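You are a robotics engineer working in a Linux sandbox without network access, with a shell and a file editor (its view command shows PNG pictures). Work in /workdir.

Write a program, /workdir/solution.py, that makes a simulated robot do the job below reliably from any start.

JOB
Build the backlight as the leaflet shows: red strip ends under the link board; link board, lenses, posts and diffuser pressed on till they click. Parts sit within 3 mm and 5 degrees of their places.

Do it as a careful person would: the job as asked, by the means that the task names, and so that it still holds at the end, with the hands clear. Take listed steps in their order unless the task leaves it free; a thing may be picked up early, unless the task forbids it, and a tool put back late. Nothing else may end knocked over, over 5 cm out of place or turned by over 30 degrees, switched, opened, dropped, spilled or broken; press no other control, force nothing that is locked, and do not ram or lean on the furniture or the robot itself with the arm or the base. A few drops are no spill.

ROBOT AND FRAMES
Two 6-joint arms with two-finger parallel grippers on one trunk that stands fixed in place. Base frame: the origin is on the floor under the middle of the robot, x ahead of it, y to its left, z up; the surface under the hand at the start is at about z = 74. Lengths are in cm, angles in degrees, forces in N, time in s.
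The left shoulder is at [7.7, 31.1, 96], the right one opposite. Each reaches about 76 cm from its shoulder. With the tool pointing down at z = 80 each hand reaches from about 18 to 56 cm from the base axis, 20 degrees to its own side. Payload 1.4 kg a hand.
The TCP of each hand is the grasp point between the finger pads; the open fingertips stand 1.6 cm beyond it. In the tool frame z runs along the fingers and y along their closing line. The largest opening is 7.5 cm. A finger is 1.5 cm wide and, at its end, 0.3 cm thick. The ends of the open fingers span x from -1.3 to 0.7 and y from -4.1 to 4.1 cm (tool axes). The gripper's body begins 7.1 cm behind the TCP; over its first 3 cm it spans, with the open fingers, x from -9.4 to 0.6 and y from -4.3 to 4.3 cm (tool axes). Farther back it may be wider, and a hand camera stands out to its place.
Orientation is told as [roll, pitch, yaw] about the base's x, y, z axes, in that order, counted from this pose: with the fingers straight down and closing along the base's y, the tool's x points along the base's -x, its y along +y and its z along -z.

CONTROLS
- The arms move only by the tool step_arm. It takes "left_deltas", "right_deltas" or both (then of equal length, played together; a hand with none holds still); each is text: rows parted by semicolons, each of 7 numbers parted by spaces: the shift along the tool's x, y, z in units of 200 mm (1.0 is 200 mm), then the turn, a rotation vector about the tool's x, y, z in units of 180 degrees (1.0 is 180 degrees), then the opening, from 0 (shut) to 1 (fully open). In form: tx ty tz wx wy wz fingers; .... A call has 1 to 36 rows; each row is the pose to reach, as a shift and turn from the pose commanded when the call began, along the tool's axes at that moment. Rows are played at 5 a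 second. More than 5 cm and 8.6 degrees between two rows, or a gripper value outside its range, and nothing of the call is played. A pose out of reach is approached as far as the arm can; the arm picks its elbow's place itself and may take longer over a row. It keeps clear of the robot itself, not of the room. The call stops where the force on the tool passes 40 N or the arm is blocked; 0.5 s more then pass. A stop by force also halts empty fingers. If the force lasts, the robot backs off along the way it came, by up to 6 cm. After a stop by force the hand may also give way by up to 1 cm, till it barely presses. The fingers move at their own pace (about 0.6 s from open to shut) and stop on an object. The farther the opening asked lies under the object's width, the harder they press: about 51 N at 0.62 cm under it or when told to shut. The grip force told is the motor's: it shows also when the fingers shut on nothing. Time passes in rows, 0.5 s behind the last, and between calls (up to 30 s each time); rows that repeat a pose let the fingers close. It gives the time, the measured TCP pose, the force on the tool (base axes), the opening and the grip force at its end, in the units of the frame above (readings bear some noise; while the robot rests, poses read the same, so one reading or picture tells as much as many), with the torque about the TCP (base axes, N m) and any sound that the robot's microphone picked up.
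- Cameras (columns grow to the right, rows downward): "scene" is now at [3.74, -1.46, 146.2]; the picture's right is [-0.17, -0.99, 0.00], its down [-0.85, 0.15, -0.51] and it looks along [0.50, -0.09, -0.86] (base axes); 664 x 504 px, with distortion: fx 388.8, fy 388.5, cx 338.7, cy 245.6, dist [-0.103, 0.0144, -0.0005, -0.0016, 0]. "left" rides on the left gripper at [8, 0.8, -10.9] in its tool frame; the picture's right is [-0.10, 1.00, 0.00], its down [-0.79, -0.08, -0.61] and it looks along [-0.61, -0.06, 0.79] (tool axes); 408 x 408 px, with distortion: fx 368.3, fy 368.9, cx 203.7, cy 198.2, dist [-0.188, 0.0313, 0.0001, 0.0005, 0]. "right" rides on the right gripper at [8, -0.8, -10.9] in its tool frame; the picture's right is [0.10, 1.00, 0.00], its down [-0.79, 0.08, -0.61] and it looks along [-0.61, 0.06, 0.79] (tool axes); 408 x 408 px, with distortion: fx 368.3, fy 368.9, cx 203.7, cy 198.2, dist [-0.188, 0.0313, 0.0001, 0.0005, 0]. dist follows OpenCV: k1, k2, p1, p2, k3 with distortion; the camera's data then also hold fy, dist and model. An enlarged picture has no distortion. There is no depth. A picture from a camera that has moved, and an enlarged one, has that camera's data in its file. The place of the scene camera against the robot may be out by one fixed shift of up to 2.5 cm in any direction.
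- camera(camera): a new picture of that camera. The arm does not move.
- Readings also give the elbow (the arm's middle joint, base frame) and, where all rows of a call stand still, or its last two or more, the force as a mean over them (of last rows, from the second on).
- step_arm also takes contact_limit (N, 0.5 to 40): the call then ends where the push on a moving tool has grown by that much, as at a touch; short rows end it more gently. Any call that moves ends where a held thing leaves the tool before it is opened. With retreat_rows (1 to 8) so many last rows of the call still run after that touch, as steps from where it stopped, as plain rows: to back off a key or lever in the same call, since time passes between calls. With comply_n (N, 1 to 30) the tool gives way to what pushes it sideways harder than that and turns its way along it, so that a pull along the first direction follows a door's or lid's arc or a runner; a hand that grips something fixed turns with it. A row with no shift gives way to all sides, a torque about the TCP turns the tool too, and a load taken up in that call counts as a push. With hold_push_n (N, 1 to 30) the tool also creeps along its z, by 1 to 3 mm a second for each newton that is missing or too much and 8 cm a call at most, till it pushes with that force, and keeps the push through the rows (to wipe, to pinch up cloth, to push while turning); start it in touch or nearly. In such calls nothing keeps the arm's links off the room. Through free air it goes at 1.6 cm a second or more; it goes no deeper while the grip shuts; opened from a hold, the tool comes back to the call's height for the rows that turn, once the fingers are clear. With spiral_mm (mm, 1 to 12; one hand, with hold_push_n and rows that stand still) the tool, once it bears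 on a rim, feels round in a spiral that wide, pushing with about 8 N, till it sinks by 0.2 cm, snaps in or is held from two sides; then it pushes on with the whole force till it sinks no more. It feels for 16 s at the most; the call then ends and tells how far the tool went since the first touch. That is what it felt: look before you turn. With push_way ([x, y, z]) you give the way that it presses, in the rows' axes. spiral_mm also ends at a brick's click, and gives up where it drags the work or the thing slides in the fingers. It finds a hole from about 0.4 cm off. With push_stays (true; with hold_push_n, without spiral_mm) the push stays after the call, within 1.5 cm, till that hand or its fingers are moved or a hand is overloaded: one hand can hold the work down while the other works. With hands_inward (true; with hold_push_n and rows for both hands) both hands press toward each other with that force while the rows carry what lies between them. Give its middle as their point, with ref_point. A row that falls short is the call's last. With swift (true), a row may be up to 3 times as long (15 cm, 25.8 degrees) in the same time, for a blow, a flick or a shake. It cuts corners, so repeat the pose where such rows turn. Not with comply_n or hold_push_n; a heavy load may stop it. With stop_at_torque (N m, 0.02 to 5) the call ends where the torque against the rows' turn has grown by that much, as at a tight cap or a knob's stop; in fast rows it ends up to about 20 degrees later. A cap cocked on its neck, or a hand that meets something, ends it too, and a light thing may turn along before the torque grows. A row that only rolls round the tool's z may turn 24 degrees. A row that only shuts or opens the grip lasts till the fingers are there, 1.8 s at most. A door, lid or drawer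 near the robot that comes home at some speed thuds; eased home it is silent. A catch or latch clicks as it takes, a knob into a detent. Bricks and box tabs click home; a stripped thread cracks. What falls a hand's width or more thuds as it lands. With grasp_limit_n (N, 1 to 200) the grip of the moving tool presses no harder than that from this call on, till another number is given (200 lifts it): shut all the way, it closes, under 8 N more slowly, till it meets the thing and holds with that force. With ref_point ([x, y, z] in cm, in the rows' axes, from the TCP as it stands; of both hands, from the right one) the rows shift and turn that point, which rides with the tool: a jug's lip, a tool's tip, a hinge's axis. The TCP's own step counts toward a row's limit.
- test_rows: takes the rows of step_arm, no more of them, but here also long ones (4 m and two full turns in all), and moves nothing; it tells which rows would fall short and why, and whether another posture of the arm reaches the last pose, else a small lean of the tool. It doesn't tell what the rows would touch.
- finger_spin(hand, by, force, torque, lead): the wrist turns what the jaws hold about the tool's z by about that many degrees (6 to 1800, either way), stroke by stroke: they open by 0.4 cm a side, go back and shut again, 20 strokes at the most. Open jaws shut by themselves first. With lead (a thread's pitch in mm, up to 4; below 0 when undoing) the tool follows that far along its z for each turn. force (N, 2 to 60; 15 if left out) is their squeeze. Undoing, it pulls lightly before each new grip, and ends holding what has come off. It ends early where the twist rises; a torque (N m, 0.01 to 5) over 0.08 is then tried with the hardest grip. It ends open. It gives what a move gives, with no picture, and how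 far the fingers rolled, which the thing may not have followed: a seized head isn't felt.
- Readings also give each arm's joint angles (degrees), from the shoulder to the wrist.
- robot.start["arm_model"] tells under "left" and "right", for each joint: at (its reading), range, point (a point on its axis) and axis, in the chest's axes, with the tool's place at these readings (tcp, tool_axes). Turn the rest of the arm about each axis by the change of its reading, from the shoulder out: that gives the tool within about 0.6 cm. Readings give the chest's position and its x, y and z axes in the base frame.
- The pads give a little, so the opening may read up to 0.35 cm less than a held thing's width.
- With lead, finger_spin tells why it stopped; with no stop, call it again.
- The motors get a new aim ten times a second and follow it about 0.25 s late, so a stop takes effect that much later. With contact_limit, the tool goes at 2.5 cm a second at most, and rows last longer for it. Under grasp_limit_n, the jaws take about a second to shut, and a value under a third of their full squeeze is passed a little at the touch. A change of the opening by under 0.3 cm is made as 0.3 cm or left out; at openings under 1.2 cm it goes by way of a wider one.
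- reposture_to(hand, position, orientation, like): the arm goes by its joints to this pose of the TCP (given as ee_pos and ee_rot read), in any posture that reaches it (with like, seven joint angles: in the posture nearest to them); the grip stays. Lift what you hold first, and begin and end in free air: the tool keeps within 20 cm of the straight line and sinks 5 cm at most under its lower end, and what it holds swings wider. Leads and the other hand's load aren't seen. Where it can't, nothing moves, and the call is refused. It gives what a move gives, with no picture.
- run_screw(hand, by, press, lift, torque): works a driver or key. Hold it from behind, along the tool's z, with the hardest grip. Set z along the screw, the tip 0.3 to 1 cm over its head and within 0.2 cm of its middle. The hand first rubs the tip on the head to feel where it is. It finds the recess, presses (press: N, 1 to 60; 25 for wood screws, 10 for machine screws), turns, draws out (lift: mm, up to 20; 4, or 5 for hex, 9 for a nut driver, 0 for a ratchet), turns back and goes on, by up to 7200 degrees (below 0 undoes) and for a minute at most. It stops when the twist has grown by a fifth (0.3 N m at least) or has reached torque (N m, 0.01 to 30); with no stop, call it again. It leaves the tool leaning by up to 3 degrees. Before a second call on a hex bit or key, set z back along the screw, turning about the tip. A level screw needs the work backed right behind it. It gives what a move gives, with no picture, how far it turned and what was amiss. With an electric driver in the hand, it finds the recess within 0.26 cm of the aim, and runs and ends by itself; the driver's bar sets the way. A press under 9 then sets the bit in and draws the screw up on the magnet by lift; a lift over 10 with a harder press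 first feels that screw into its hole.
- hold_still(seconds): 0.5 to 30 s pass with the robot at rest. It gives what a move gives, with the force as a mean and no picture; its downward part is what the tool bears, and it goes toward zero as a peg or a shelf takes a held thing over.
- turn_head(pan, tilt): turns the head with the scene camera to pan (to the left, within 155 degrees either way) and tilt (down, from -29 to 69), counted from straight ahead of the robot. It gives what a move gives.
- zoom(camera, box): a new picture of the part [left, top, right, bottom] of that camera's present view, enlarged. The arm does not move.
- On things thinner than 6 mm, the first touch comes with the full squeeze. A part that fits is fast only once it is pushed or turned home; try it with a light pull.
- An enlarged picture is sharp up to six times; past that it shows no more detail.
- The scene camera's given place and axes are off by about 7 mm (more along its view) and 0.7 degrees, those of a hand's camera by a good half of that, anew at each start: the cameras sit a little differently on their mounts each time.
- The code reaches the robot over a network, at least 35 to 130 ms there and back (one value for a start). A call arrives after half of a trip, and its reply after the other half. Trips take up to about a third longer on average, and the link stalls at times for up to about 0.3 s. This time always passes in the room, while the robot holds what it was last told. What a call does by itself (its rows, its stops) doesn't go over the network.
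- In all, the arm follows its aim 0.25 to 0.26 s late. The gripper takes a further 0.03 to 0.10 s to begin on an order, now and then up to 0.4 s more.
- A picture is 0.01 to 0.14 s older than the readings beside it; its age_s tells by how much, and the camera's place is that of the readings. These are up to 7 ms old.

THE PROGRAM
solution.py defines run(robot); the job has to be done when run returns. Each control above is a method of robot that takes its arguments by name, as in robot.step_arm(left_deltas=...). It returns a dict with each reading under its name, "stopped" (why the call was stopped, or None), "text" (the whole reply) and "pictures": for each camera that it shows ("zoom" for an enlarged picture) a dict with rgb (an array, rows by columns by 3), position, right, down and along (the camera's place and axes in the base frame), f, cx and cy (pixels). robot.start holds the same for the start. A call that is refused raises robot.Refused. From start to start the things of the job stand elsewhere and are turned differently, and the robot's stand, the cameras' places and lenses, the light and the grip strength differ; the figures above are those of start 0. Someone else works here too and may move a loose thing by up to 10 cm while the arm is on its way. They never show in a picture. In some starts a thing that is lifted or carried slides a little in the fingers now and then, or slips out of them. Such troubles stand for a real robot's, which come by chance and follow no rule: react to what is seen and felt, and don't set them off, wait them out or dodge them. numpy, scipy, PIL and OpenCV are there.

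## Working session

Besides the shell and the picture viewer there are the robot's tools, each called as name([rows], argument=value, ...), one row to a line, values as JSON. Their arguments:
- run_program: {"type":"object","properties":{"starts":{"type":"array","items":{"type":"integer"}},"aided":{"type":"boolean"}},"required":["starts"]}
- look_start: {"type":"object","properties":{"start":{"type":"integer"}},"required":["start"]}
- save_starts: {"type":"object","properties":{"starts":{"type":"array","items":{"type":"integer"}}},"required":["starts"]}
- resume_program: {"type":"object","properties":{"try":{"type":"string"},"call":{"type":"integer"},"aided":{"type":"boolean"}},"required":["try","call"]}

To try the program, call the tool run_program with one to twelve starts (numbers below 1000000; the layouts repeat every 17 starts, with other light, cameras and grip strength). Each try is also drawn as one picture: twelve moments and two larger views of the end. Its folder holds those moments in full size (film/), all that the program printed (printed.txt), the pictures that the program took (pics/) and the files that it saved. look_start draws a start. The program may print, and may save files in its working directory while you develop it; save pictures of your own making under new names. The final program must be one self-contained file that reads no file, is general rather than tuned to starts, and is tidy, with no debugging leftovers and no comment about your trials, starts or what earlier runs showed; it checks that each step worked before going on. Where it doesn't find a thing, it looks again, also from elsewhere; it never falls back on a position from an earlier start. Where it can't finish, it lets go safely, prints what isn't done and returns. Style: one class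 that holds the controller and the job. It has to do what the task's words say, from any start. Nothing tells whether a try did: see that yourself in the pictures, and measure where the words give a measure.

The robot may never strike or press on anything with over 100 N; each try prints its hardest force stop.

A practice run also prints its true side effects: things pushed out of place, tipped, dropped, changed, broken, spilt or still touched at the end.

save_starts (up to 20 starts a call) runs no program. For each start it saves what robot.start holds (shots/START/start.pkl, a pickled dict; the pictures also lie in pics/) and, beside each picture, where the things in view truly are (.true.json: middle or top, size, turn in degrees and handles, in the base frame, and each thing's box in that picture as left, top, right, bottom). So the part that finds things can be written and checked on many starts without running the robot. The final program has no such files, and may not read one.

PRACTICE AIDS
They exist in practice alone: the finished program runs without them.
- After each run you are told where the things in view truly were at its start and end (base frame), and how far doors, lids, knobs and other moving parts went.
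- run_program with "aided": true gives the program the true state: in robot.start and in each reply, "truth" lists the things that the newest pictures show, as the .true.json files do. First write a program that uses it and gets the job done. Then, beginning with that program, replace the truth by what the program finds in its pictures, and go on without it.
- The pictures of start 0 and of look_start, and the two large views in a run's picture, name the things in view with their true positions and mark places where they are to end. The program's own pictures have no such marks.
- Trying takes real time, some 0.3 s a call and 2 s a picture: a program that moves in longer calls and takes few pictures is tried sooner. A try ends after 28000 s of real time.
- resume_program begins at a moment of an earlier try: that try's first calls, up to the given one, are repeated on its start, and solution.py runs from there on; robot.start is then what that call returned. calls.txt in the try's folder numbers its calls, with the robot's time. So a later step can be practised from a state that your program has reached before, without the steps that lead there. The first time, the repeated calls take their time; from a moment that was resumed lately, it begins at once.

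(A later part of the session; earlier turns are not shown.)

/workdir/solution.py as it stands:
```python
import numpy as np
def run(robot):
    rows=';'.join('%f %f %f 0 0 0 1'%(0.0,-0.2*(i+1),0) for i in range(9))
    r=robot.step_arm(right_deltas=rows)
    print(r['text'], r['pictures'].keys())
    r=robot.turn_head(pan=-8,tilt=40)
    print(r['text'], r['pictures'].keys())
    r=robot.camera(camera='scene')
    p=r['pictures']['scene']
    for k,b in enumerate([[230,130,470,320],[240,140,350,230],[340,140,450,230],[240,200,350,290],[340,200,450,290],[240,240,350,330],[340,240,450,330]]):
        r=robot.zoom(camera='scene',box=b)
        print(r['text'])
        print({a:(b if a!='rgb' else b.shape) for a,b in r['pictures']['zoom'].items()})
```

View /tmp/a.png

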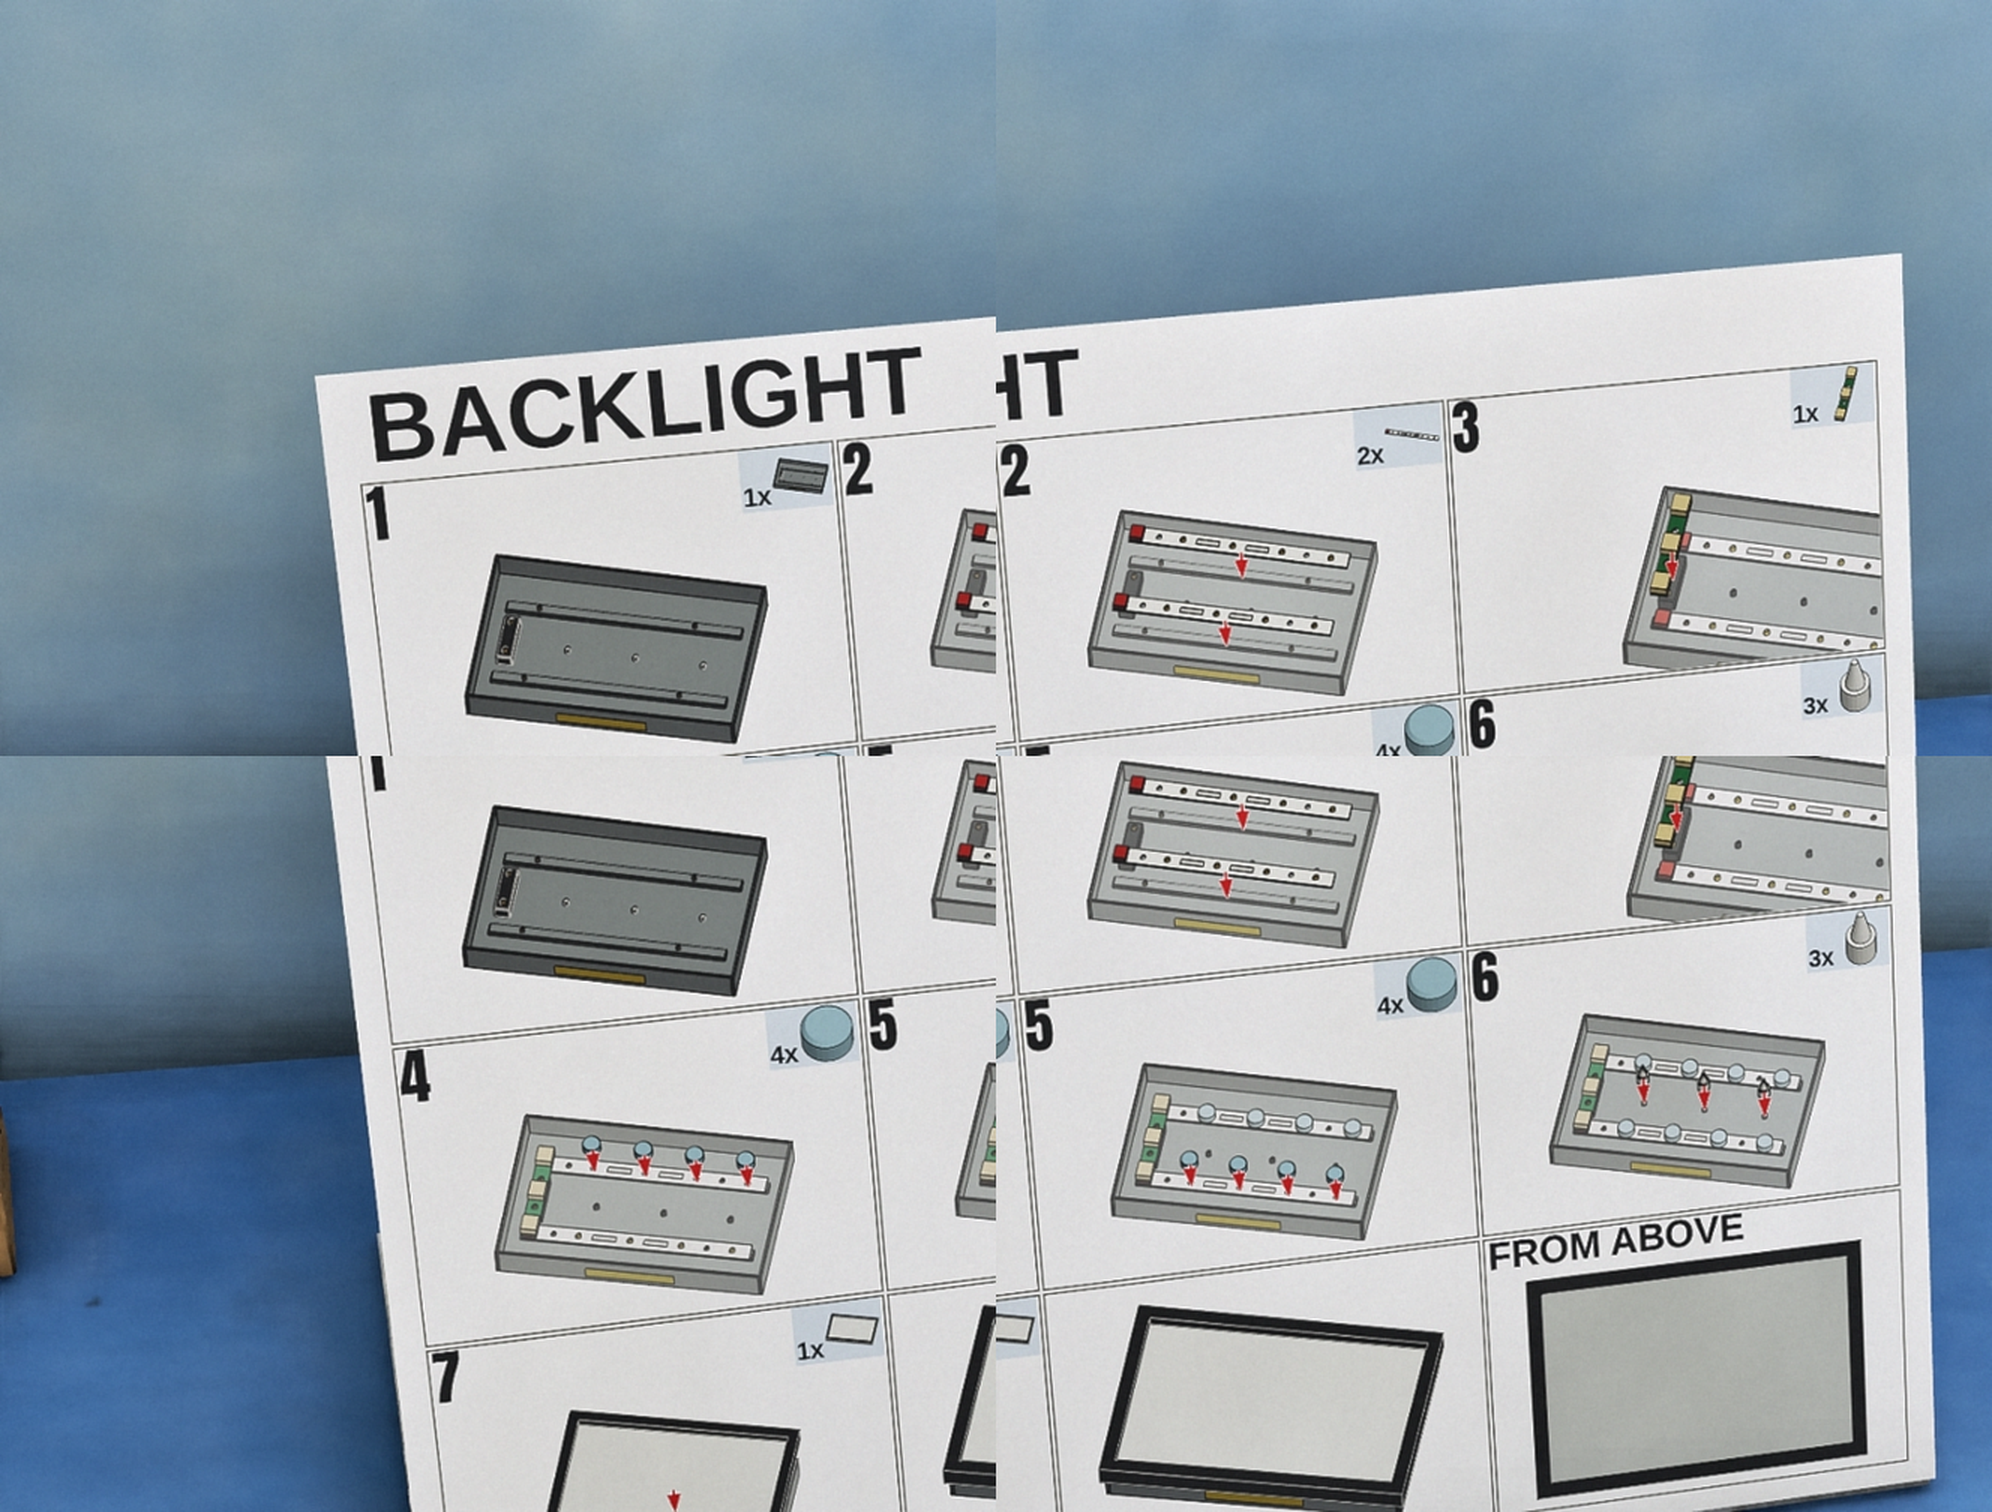

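```bash
cd /workdir; mkdir -p dev; cat > dev/kin0.py <<'E'
import pickle,numpy as np
from scipy.spatial.transform import Rotation as Ro
np.set_printoptions(precision=3,suppress=True,linewidth=160)
for s in [0,1,4]:
  d=pickle.load(open(f'shots/{s}/start.pkl','rb'))
  for h in ['left','right']:
    m=d['arm_model'][h]
    P=np.array(m['point']);A=np.array(m['axis']);at=np.array(m['at'])
    # bring to the reference q=[0,0,0,90,90,90,0]
    ref=np.array([0,0,0,90,90,90,0.])
    tcp=np.array(m['tcp']);T=np.array(m['tool_axes'])
    for i in range(7):
        if i==2: continue
        R=Ro.from_rotvec(A[i]/np.linalg.norm(A[i])*np.radians(ref[i]-at[i])).as_matrix()
        p=P[i].copy()
        P[i+1:]=(P[i+1:]-p)@R.T+p;A[i+1:]=A[i+1:]@R.T;tcp=R@(tcp-p)+p;T=T@R.T
    print(s,h,P.tolist() if 0 else '\n',np.hstack([P,A]),tcp,T.ravel())
E
python3 dev/kin0.py
```

```text
0 left 
 [[ 6.    30.    -4.09   0.     0.    -1.   ]
 [ 7.998 29.996 -0.     0.     1.     0.   ]
 [ 7.998 29.996 -0.     0.     0.     0.   ]
 [ 8.005 29.994 26.396  0.     1.    -0.   ]
 [32.501 30.001 32.403  0.     1.    -0.   ]
 [36.451 30.002 25.005  1.    -0.     0.   ]
 [32.501 30.001 21.472 -0.     0.     1.   ]] [28.104 29.997  8.367] [-1. -0. -0. -0.  1. -0.  0. -0. -1.]
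0 right 
 [[  6.    -30.     -4.09    0.      0.      1.   ]
 [  7.998 -29.995  -0.      0.      1.      0.   ]
 [  7.998 -29.995  -0.      0.      0.      0.   ]
 [  8.001 -29.994  26.405   0.      1.     -0.   ]
 [ 32.499 -29.995  32.406   0.      1.     -0.   ]
 [ 36.444 -30.003  25.004  -1.      0.      0.   ]
 [ 32.5   -30.004  21.475   0.      0.     -1.   ]] [ 28.099 -30.003   8.375] [-1.  0. -0.  0.  1.  0.  0.  0. -1.]
1 left 
 [[ 6.    30.    -4.09   0.     0.    -1.   ]
 [ 8.006 29.997 -0.    -0.     1.     0.   ]
 [ 8.006 29.997 -0.     0.     0.     0.   ]
 [ 8.004 29.995 26.4   -0.     1.    -0.   ]
 [32.501 30.002 32.399 -0.     1.    -0.   ]
 [36.455 30.004 25.004  1.     0.    -0.   ]
 [32.502 30.002 21.468 -0.     0.     1.   ]] [28.105 30.     8.366] [-1.  0. -0.  0.  1. -0.  0. -0. -1.]
1 right 
 [[  6.    -30.     -4.09    0.      0.      1.   ]
 [  7.998 -30.      0.     -0.      1.      0.   ]
 [  7.998 -30.      0.      0.      0.      0.   ]
 [  8.002 -30.     26.396  -0.      1.     -0.   ]
 [ 32.504 -29.996  32.399  -0.      1.     -0.   ]
 [ 36.452 -30.001  24.999  -1.      0.      0.   ]
 [ 32.503 -30.004  21.469  -0.     -0.     -1.   ]] [ 28.101 -29.999   8.369] [-1.  0.  0.  0.  1. -0. -0. -0. -1.]
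4 left 
 [[ 6.    30.    -4.09   0.     0.    -1.   ]
 [ 7.996 29.999  0.     0.     1.     0.   ]
 [ 7.996 29.999  0.     0.     0.     0.   ]
 [ 8.004 29.998 26.402  0.     1.     0.   ]
 [32.5   29.998 32.394  0.     1.     0.   ]
 [36.45  30.003 24.999  1.    -0.    -0.   ]
 [32.506 29.999 21.464  0.    -0.     1.   ]] [28.098 30.004  8.363] [-1.  0.  0.  0.  1.  0. -0.  0. -1.]
4 right 
 [[  6.    -30.     -4.09    0.      0.      1.   ]
 [  7.998 -29.991  -0.      0.      1.      0.   ]
 [  7.998 -29.991  -0.      0.      0.      0.   ]
 [  8.003 -30.002  26.4     0.      1.      0.   ]
 [ 32.503 -30.003  32.403   0.      1.      0.   ]
 [ 36.451 -30.003  25.002  -1.      0.      0.   ]
 [ 32.497 -30.004  21.473  -0.     -0.     -1.   ]] [ 28.101 -29.998   8.374] [-1.  0. -0.  0.  1. -0. -0. -0. -1.]
```

```bash
cd /workdir; cat > dev/lib0.py <<'E'
import numpy as np, pickle, time
from scipy.spatial.transform import Rotation as Ro
np.set_printoptions(precision=2,suppress=True,linewidth=160)
DOWN=np.diag([-1.,1,-1])
def ori(yaw,pitch=0,roll=0):
    return Ro.from_euler('xyz',[roll,pitch,yaw],degrees=True).as_matrix()@DOWN
class Dev:
    def __init__(s,robot):
        s.r=robot; s.last=robot.start; s.open={'left':1.,'right':1.}; s.log=[]
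    def call(s,name,**k):
        r=getattr(s.r,name)(**k)
        if 'left_ee_pos' in r: s.last=r
        s.log.append((name,k,r))
        return r
    def pose(s,h):
        return np.array(s.last[h+'_ee_pos']),Ro.from_euler('xyz',s.last[h+'_ee_rot'],degrees=True).as_matrix()@DOWN
    def shift(s,h,dp,dR=np.eye(3),op=None,step=3.,hold=0,**k):
        p,R=s.pose(h)
        t=R.T@np.asarray(dp,float); w=Ro.from_matrix(R.T@dR@R).as_rotvec(degrees=True)
        n=int(max(1,np.ceil(np.linalg.norm(t)/step),np.ceil(np.linalg.norm(w)/7)))
        if op is not None: s.open[h]=op
        fr=[(i+1)/n for i in range(n)]+[1]*hold
        rows=';'.join(' '.join('%.6f'%v for v in [*(t*f/20),*(w*f/180),s.open[h]]) for f in fr)
        return s.call('step_arm',**{h+'_deltas':rows},**k)
    def go(s,h,p1,R1,**k):
        p,R=s.pose(h)
        return s.shift(h,np.array(p1)-p,R1@R.T,**k)
    def show(s,h,tag=''):
        L=s.last
        print(tag,L['time_s'],L[h+'_ee_pos'],L[h+'_ee_rot'],'F',L[h+'_ft_force'],'w',L[h+'_width'],L[h+'_gripper_force'],'q',L[h+'_joint angles'],L['stopped'],[k+':'+str(v) for k,v in L.items() if 'sound' in k])
    def save(s):
        pickle.dump((s.r.start,s.log),open('log.pkl','wb'))
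E
cat > dev/e1.py <<'E'
def run(robot):
    import os
    print(os.getcwd())
    d=Dev(robot)
    d.go('right',[31,-48,100],ori(0))
    d.call('turn_head',pan=-8,tilt=60)
    r=d.call('camera',camera='scene'); print(r.keys(), r['text'])
    for b in [[310,190,450,300],[170,240,310,340],[170,130,280,210],[130,220,240,300]]:
        d.call('zoom',camera='scene',box=b)
    h='right'
    for p,y in [([34,-15,82],0),([42,-17,82],0),([36,-15,82],75),([34,2,80],60),([42,-3,80],60)]:
        d.go(h,p,ori(y)); d.show(h); d.go(h,p,ori(y)); d.show(h)
        d.call('camera',camera=h)
        r=d.call('zoom',camera=h,box=[100,50,300,250])
    print(r['text'],r['pictures']['zoom']['rgb'].shape)
    d.go(h,[31,-30,90],ori(0))
    h='left'
    for p,y in [([36,27.5,80],-20),([36,22,80],-20),([50,27,80],0)]:
        d.go(h,p,ori(y)); d.show(h); d.go(h,p,ori(y)); d.show(h)
        d.call('camera',camera=h)
        r=d.call('zoom',camera=h,box=[100,50,300,250])
    p=[66,16,78]
    d.go(h,[60,18,84],ori(-15,-50)); d.go(h,p,ori(-15,-50)); d.show(h)
    d.call('camera',camera=h)
    r=d.call('zoom',camera=h,box=[100,50,300,250])
    d.save()
E
cat dev/lib0.py dev/e1.py > solution.py
```

```text
(no output)
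```

run_program(starts=[0], aided=true)

```text
start 0: the program ran to its end; ended at 34 s after 44 calls; force stops 0; side effects: none; picture: runs/004_start0/film.png
truly, at the start (base frame, cm): backlight pan middle [42.7, -17.6, 75.6], turned -15.0 degrees; light strip middle [32.3, 11.0, 75.6], turned -90.0 degrees; light strip middle [37.7, 11.0, 75.6], turned -90.0 degrees; link board middle [70.8, 15.1, 74.5], turned 36.0 degrees; frosted lens middle [57.1, 23.9, 75.0], turned 65.0 degrees; frosted lens middle [37.7, 31.3, 74.5], turned -84.0 degrees; frosted lens middle [44.7, 30.5, 74.5], turned -111.0 degrees; frosted lens middle [33.2, -3.1, 74.5], turned 101.0 degrees; frosted lens middle [50.4, 14.7, 75.1], turned -47.0 degrees; frosted lens middle [65.1, 3.8, 74.5], turned -104.0 degrees; frosted lens middle [43.8, 14.0, 74.5], turned 173.0 degrees; frosted lens middle [61.7, -8.0, 74.5], turned 40.0 degrees; support post middle [36.4, 27.5, 74.6], turned -21.0 degrees; support post middle [50.2, 27.4, 74.6], turned -57.0 degrees; support post middle [43.4, 8.8, 74.6], turned 104.0 degrees; framed diffuser middle [43.4, -49.9, 75.0], turned -121.0 degrees
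truly, at the end (base frame, cm): backlight pan middle [42.7, -17.6, 75.6], turned -15.0 degrees; light strip middle [32.3, 11.0, 75.6], turned -90.0 degrees; light strip middle [37.7, 11.0, 75.6], turned -90.0 degrees; link board middle [70.8, 15.1, 74.5], turned 36.0 degrees; frosted lens middle [57.1, 23.9, 75.0], turned 65.0 degrees; frosted lens middle [37.7, 31.3, 74.5], turned -84.0 degrees; frosted lens middle [44.7, 30.5, 74.5], turned -111.0 degrees; frosted lens middle [33.2, -3.1, 74.5], turned 101.0 degrees; frosted lens middle [50.4, 14.7, 75.1], turned -47.0 degrees; frosted lens middle [65.1, 3.8, 74.5], turned -104.0 degrees; frosted lens middle [43.8, 14.0, 74.5], turned 173.0 degrees; frosted lens middle [61.7, -8.0, 74.5], turned 40.0 degrees; support post middle [36.4, 27.5, 74.6], turned -21.0 degrees; support post middle [50.2, 27.4, 74.6], turned -57.0 degrees; support post middle [43.4, 8.8, 74.6], turned 104.0 degrees; framed diffuser middle [43.4, -49.9, 75.0], turned -121.0 degrees
/workdir/runs/004_start0
dict_keys(['stopped', 'text', 'taken', 'truth', 'pictures']) taken
 7.7 [33.78, -14.94, 82.32] [0.4, 0.3, 0.2] F [-0.7, -0.8, 0.2] w 7.5 0.0 q [24.9, 27.2, 0.0, 108.0, 44.9, 89.5, 24.6] None []
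 8.5 [33.92, -14.94, 81.95] [0.4, 0.4, 0.2] F [-2.0, -0.4, 0.8] w 7.5 0.1 q [24.8, 27.9, 0.0, 107.9, 44.4, 89.5, 24.6] None []
 9.8 [42.11, -16.61, 82.36] [0.3, -0.9, -0.4] F [-1.8, -0.5, 1.0] w 7.5 0.0 q [18.3, 40.1, 0.0, 86.4, 52.6, 90.0, 18.7] None []
 10.5 [42.12, -17.03, 81.94] [-0.1, -0.2, 0.0] F [-0.3, -0.1, 0.2] w 7.5 0.0 q [17.8, 40.9, 0.0, 86.0, 52.9, 90.2, 17.9] None []
 13.5 [36.02, -15.45, 81.42] [0.8, 1.2, 74.5] F [1.0, -0.3, 0.4] w 7.5 0.1 q [31.2, 30.9, 0.0, 104.6, 45.9, 90.2, -43.3] None []
 14.3 [36.0, -15.09, 82.08] [-0.2, 0.1, 75.2] F [2.0, -0.1, 0.1] w 7.5 0.1 q [31.7, 29.2, 0.0, 105.4, 45.3, 90.2, -43.5] None []
 16.3 [33.9, 2.04, 80.75] [-0.2, -1.2, 60.7] F [-2.6, -2.1, -0.1] w 7.5 0.0 q [50.0, 50.5, 0.0, 71.7, 56.7, 90.0, -10.7] None []
 17.1 [33.96, 1.95, 79.97] [0.0, 0.0, 60.1] F [0.2, -0.1, 0.2] w 7.5 0.2 q [49.8, 52.4, 0.0, 70.2, 57.4, 90.0, -10.2] None []
 18.6 [41.92, -2.67, 80.03] [-0.2, -0.1, 59.8] F [-1.6, -2.0, 0.1] w 7.5 0.0 q [39.3, 58.8, 0.0, 57.9, 63.2, 90.1, -20.5] None []
 19.4 [42.09, -2.8, 80.05] [-0.2, -0.2, 59.8] F [-0.1, -0.3, 0.5] w 7.5 0.0 q [39.0, 58.7, 0.0, 57.9, 63.0, 90.1, -20.8] None []
1.94 times; it has an f, cx and cy of its own (408, 408, 3)
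 24.8 [35.61, 27.73, 80.22] [-0.1, 0.3, -20.0] F [-1.6, 0.4, 0.7] w 7.5 0.1 q [6.4, 27.1, 0.0, 113.9, 39.3, 90.0, -13.6] None []
 25.6 [36.09, 27.47, 79.95] [0.0, 0.1, -20.3] F [-0.7, 1.2, 0.0] w 7.5 0.0 q [6.8, 28.1, 0.0, 113.0, 39.0, 90.0, -13.5] None []
 26.6 [36.3, 21.93, 80.12] [0.0, -1.0, -20.0] F [-0.5, 0.3, 0.2] w 7.5 0.0 q [15.5, 29.3, 0.0, 110.4, 39.3, 89.9, -4.5] None []
 27.4 [36.1, 21.95, 79.99] [-0.1, -0.2, -19.7] F [-1.2, -0.2, -0.2] w 7.5 0.1 q [15.5, 29.7, 0.0, 110.2, 39.9, 89.9, -4.2] None []
 29.1 [49.92, 26.67, 80.04] [0.2, 0.1, -0.6] F [-1.9, 0.7, 0.9] w 7.5 0.1 q [4.1, 56.8, 0.0, 61.6, 61.7, 90.2, 3.5] None []
 29.9 [50.08, 26.93, 79.85] [0.2, 0.1, -0.1] F [-2.6, 0.0, -0.2] w 7.5 0.0 q [3.7, 57.4, 0.0, 60.9, 61.8, 90.2, 3.6] None []
 33.4 [66.07, 15.72, 79.13] [0.3, -51.1, -15.8] F [-2.6, 1.2, 0.1] w 7.5 0.0 q [13.0, 56.8, 0.0, 77.5, -5.3, 88.1, -1.7] None []
```

```bash
cd /workdir; ls runs/*4_start0 runs/*4_start0/pics; cat runs/*4_start0/printed.txt
```

```text
runs/004_start0:
calls.txt
film
film.png
log.pkl
pics
printed.txt
solution.py

runs/004_start0/pics:
000_left.json
000_left.png
000_right.json
000_right.png
000_scene.json
000_scene.png
003_scene.json
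003_scene.png
004_zoom.json
004_zoom.png
005_zoom.json
005_zoom.png
006_zoom.json
006_zoom.png
007_zoom.json
007_zoom.png
010_right.json
010_right.png
011_zoom.json
011_zoom.png
015_right.json
015_right.png
016_zoom.json
016_zoom.png
019_right.json
019_right.png
020_zoom.json
020_zoom.png
024_right.json
024_right.png
025_zoom.json
025_zoom.png
028_right.json
028_right.png
029_zoom.json
029_zoom.png
034_left.json
034_left.png
035_zoom.json
035_zoom.png
039_left.json
039_left.png
040_zoom.json
040_zoom.png
043_left.json
043_left.png
044_zoom.json
044_zoom.png
048_left.json
048_left.png
049_zoom.json
049_zoom.png
/workdir/runs/004_start0
dict_keys(['stopped', 'text', 'taken', 'truth', 'pictures']) taken
 7.7 [33.78, -14.94, 82.32] [0.4, 0.3, 0.2] F [-0.7, -0.8, 0.2] w 7.5 0.0 q [24.9, 27.2, 0.0, 108.0, 44.9, 89.5, 24.6] None []
 8.5 [33.92, -14.94, 81.95] [0.4, 0.4, 0.2] F [-2.0, -0.4, 0.8] w 7.5 0.1 q [24.8, 27.9, 0.0, 107.9, 44.4, 89.5, 24.6] None []
 9.8 [42.11, -16.61, 82.36] [0.3, -0.9, -0.4] F [-1.8, -0.5, 1.0] w 7.5 0.0 q [18.3, 40.1, 0.0, 86.4, 52.6, 90.0, 18.7] None []
 10.5 [42.12, -17.03, 81.94] [-0.1, -0.2, 0.0] F [-0.3, -0.1, 0.2] w 7.5 0.0 q [17.8, 40.9, 0.0, 86.0, 52.9, 90.2, 17.9] None []
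 13.5 [36.02, -15.45, 81.42] [0.8, 1.2, 74.5] F [1.0, -0.3, 0.4] w 7.5 0.1 q [31.2, 30.9, 0.0, 104.6, 45.9, 90.2, -43.3] None []
 14.3 [36.0, -15.09, 82.08] [-0.2, 0.1, 75.2] F [2.0, -0.1, 0.1] w 7.5 0.1 q [31.7, 29.2, 0.0, 105.4, 45.3, 90.2, -43.5] None []
 16.3 [33.9, 2.04, 80.75] [-0.2, -1.2, 60.7] F [-2.6, -2.1, -0.1] w 7.5 0.0 q [50.0, 50.5, 0.0, 71.7, 56.7, 90.0, -10.7] None []
 17.1 [33.96, 1.95, 79.97] [0.0, 0.0, 60.1] F [0.2, -0.1, 0.2] w 7.5 0.2 q [49.8, 52.4, 0.0, 70.2, 57.4, 90.0, -10.2] None []
 18.6 [41.92, -2.67, 80.03] [-0.2, -0.1, 59.8] F [-1.6, -2.0, 0.1] w 7.5 0.0 q [39.3, 58.8, 0.0, 57.9, 63.2, 90.1, -20.5] None []
 19.4 [42.09, -2.8, 80.05] [-0.2, -0.2, 59.8] F [-0.1, -0.3, 0.5] w 7.5 0.0 q [39.0, 58.7, 0.0, 57.9, 63.0, 90.1, -20.8] None []
1.94 times; it has an f, cx and cy of its own (408, 408, 3)
 24.8 [35.61, 27.73, 80.22] [-0.1, 0.3, -20.0] F [-1.6, 0.4, 0.7] w 7.5 0.1 q [6.4, 27.1, 0.0, 113.9, 39.3, 90.0, -13.6] None []
 25.6 [36.09, 27.47, 79.95] [0.0, 0.1, -20.3] F [-0.7, 1.2, 0.0] w 7.5 0.0 q [6.8, 28.1, 0.0, 113.0, 39.0, 90.0, -13.5] None []
 26.6 [36.3, 21.93, 80.12] [0.0, -1.0, -20.0] F [-0.5, 0.3, 0.2] w 7.5 0.0 q [15.5, 29.3, 0.0, 110.4, 39.3, 89.9, -4.5] None []
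 27.4 [36.1, 21.95, 79.99] [-0.1, -0.2, -19.7] F [-1.2, -0.2, -0.2] w 7.5 0.1 q [15.5, 29.7, 0.0, 110.2, 39.9, 89.9, -4.2] None []
 29.1 [49.92, 26.67, 80.04] [0.2, 0.1, -0.6] F [-1.9, 0.7, 0.9] w 7.5 0.1 q [4.1, 56.8, 0.0, 61.6, 61.7, 90.2, 3.5] None []
 29.9 [50.08, 26.93, 79.85] [0.2, 0.1, -0.1] F [-2.6, 0.0, -0.2] w 7.5 0.0 q [3.7, 57.4, 0.0, 60.9, 61.8, 90.2, 3.6] None []
 33.4 [66.07, 15.72, 79.13] [0.3, -51.1, -15.8] F [-2.6, 1.2, 0.1] w 7.5 0.0 q [13.0, 56.8, 0.0, 77.5, -5.3, 88.1, -1.7] None []
```

```bash
cd /workdir; cat > dev/mont.py <<'E'
import sys,glob,numpy as np,cv2
def mont(files,out='/tmp/a.png',cols=4,size=None):
    ims=[cv2.imread(f) if isinstance(f,str) else f for f in files]
    if size: ims=[cv2.resize(i,None,fx=size/max(i.shape[:2]),fy=size/max(i.shape[:2]),interpolation=cv2.INTER_AREA if size<max(i.shape[:2]) else cv2.INTER_CUBIC) for i in ims]
    H=max(i.shape[0] for i in ims);W=max(i.shape[1] for i in ims)
    rows=(len(ims)+cols-1)//cols
    M=np.zeros((rows*H,cols*W,3),np.uint8)
    for k,i in enumerate(ims):
        y,x=k//cols*H,k%cols*W
        M[y:y+i.shape[0],x:x+i.shape[1]]=i
        if isinstance(files[k],str): cv2.putText(M,files[k].split('/')[-1][:-4],(x+3,y+14),0,.45,(0,255,255),1)
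    cv2.imwrite(out,M)
if __name__=='__main__':
    run=glob.glob('/workdir/runs/%03d_*'%int(sys.argv[1]))[0]
    cols=int(sys.argv[2]);size=int(sys.argv[3])
    fs=[]
    for n in sys.argv[4:]:
        if '-' in n:
            a,b=n.split('-')
            for k in range(int(a),int(b)+1): fs+=sorted(glob.glob(run+'/pics/%03d_*.png'%k))
        else: fs+=sorted(glob.glob(run+'/pics/%03d_*.png'%int(n)))
    mont(fs,cols=cols,size=size or None)
E
python3 dev/mont.py 4 2 900 4 5 6 7; cp /tmp/a.png /tmp/b.png; python3 dev/mont.py 4 4 480 10-49
```

```text
(no output)
```

View /tmp/b.png

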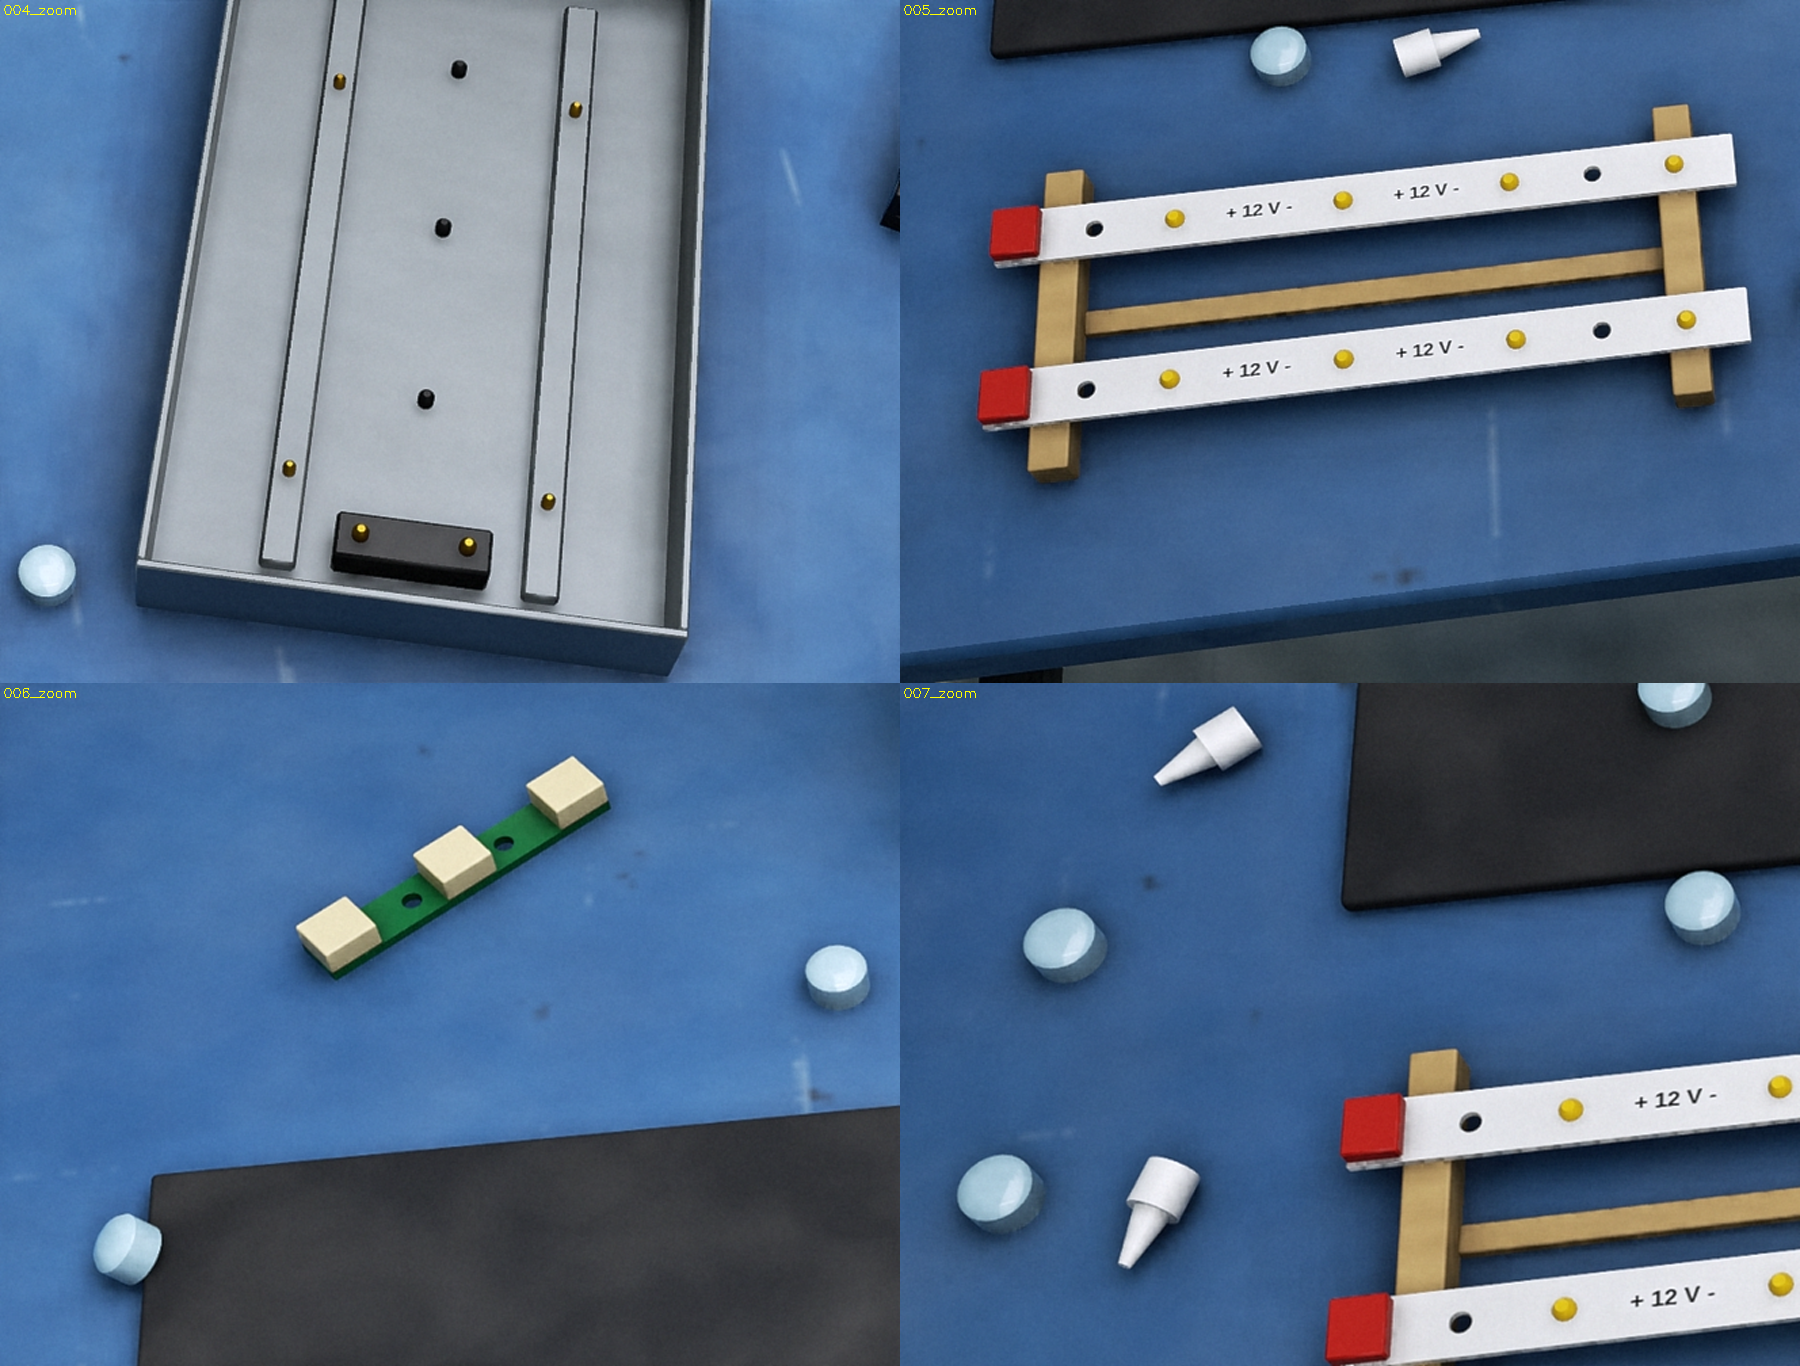

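View /tmp/a.png

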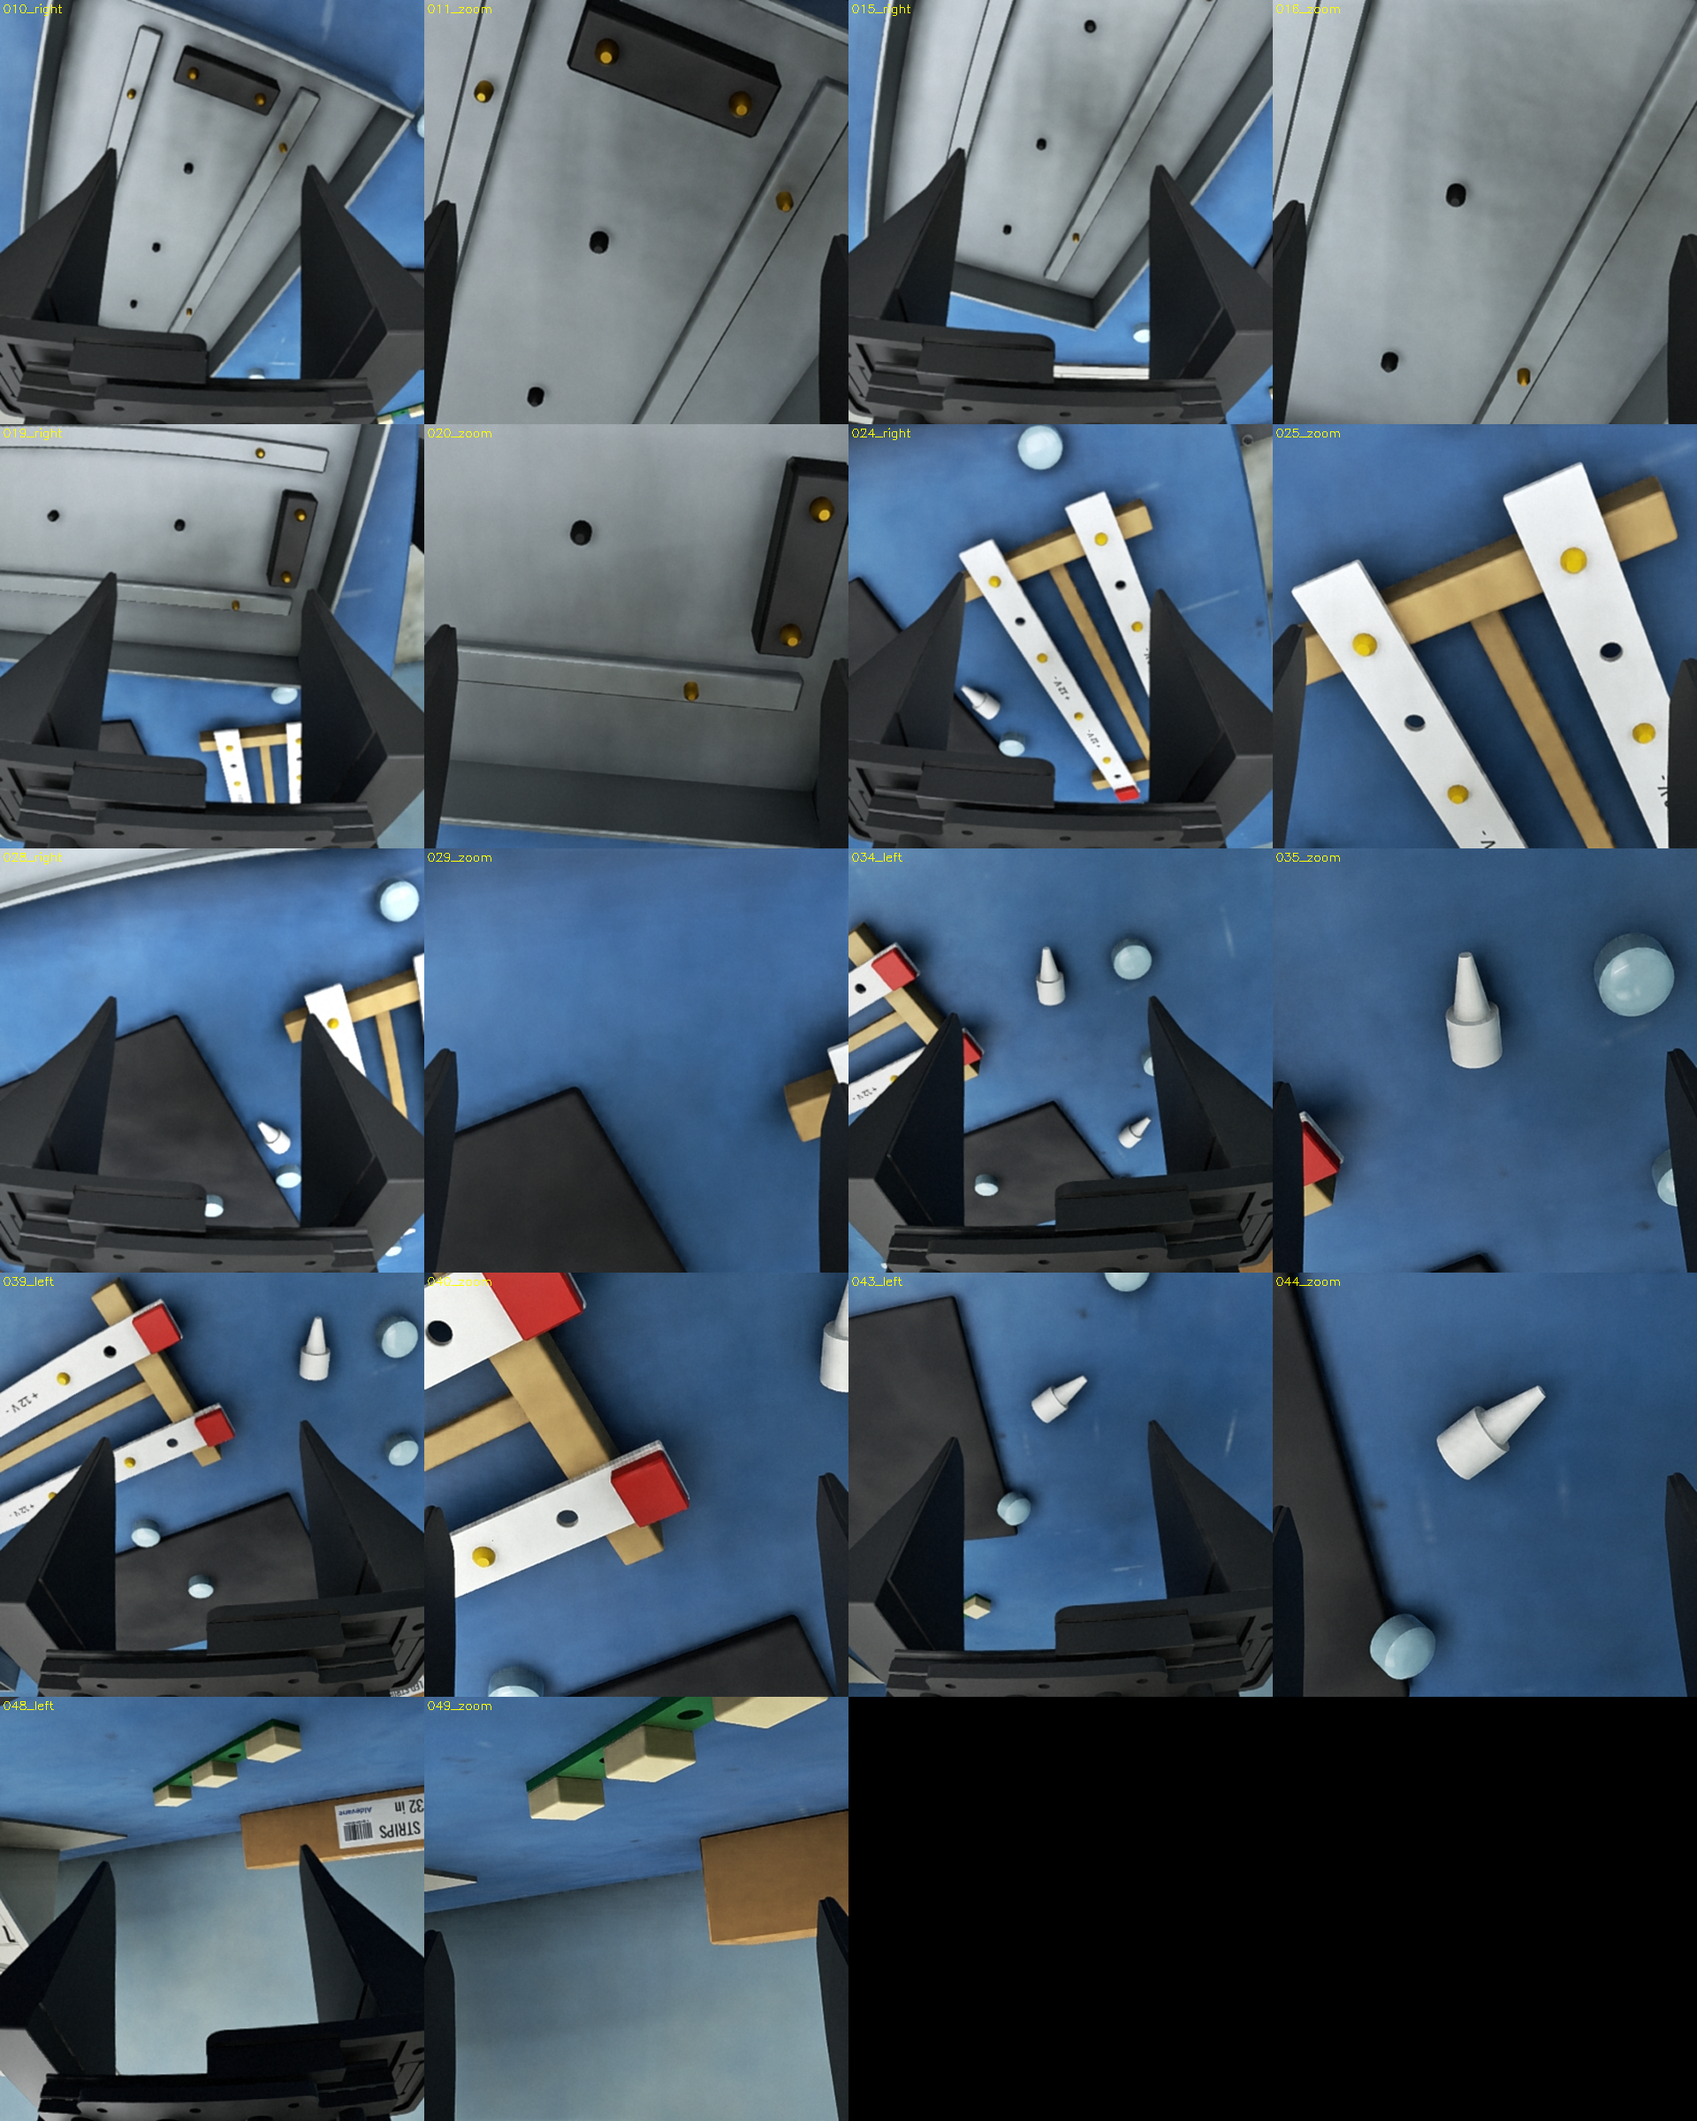

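```bash
cd /workdir; cat > dev/e2.py <<'E'
def run(robot):
    d=Dev(robot)
    d.go('right',[31,-48,100],ori(0))
    d.call('turn_head',pan=-20,tilt=60)
    r=d.call('camera',camera='scene')
    d.call('zoom',camera='scene',box=[240,180,420,320])
    h='right'
    d.go(h,[36,-17,90],ori(0))
    rng=np.random.default_rng(1)
    P=[([42,-17,88],0,0,0),([40,-17,84],0,0,0),([38,-17,80],0,0,0),([38,-15,84],45,0,0),([38,-14,84],90,0,0),([36,-14,84],130,0,0),
       ([38,-17,84],-15,0,0),([38,-18,84],-45,0,0),([38,-19,84],-85,0,0),([44,-18,84],0,-15,0),([42,-17,84],0,15,0),([42,-17,84],0,0,20),([42,-17,84],0,0,-20),
       ([46,-18,84],0,0,0),([46,-16,86],90,0,0),([46,-20,86],-85,0,0),([34,-16,86],0,0,0),([42,-17,94],0,0,0),([40,-17,84],0,0,0)]
    for p,y,pi,ro in P:
        d.go(h,p,ori(y,pi,ro),hold=2); d.show(h)
        d.call('camera',camera=h)
    for ax in range(3):
        for k in [1,1,1,1,1,1,-1,-1,-1,-1,-1,-1,-1,-1,1,1]:
            dp=np.zeros(3);dp[ax]=0.1*k
            d.shift(h,dp); d.show(h,'ax%d %d'%(ax,k))
            if ax<3: d.call('camera',camera=h)
    d.go(h,[38,-45,86],ori(0))
    for p,y,pi in [([40,-47,80],-31,0),([36,-47,80],59,0),([38,-44,82],0,-30)]:
        d.go(h,p,ori(y,pi)); d.call('camera',camera=h)
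    d.go(h,[31,-25,95],ori(0))
    d.call('turn_head',pan=-45,tilt=55)
    d.call('camera',camera='scene')
    d.save()
E
cat dev/lib0.py dev/e2.py > solution.py
```

```text
(no output)
```

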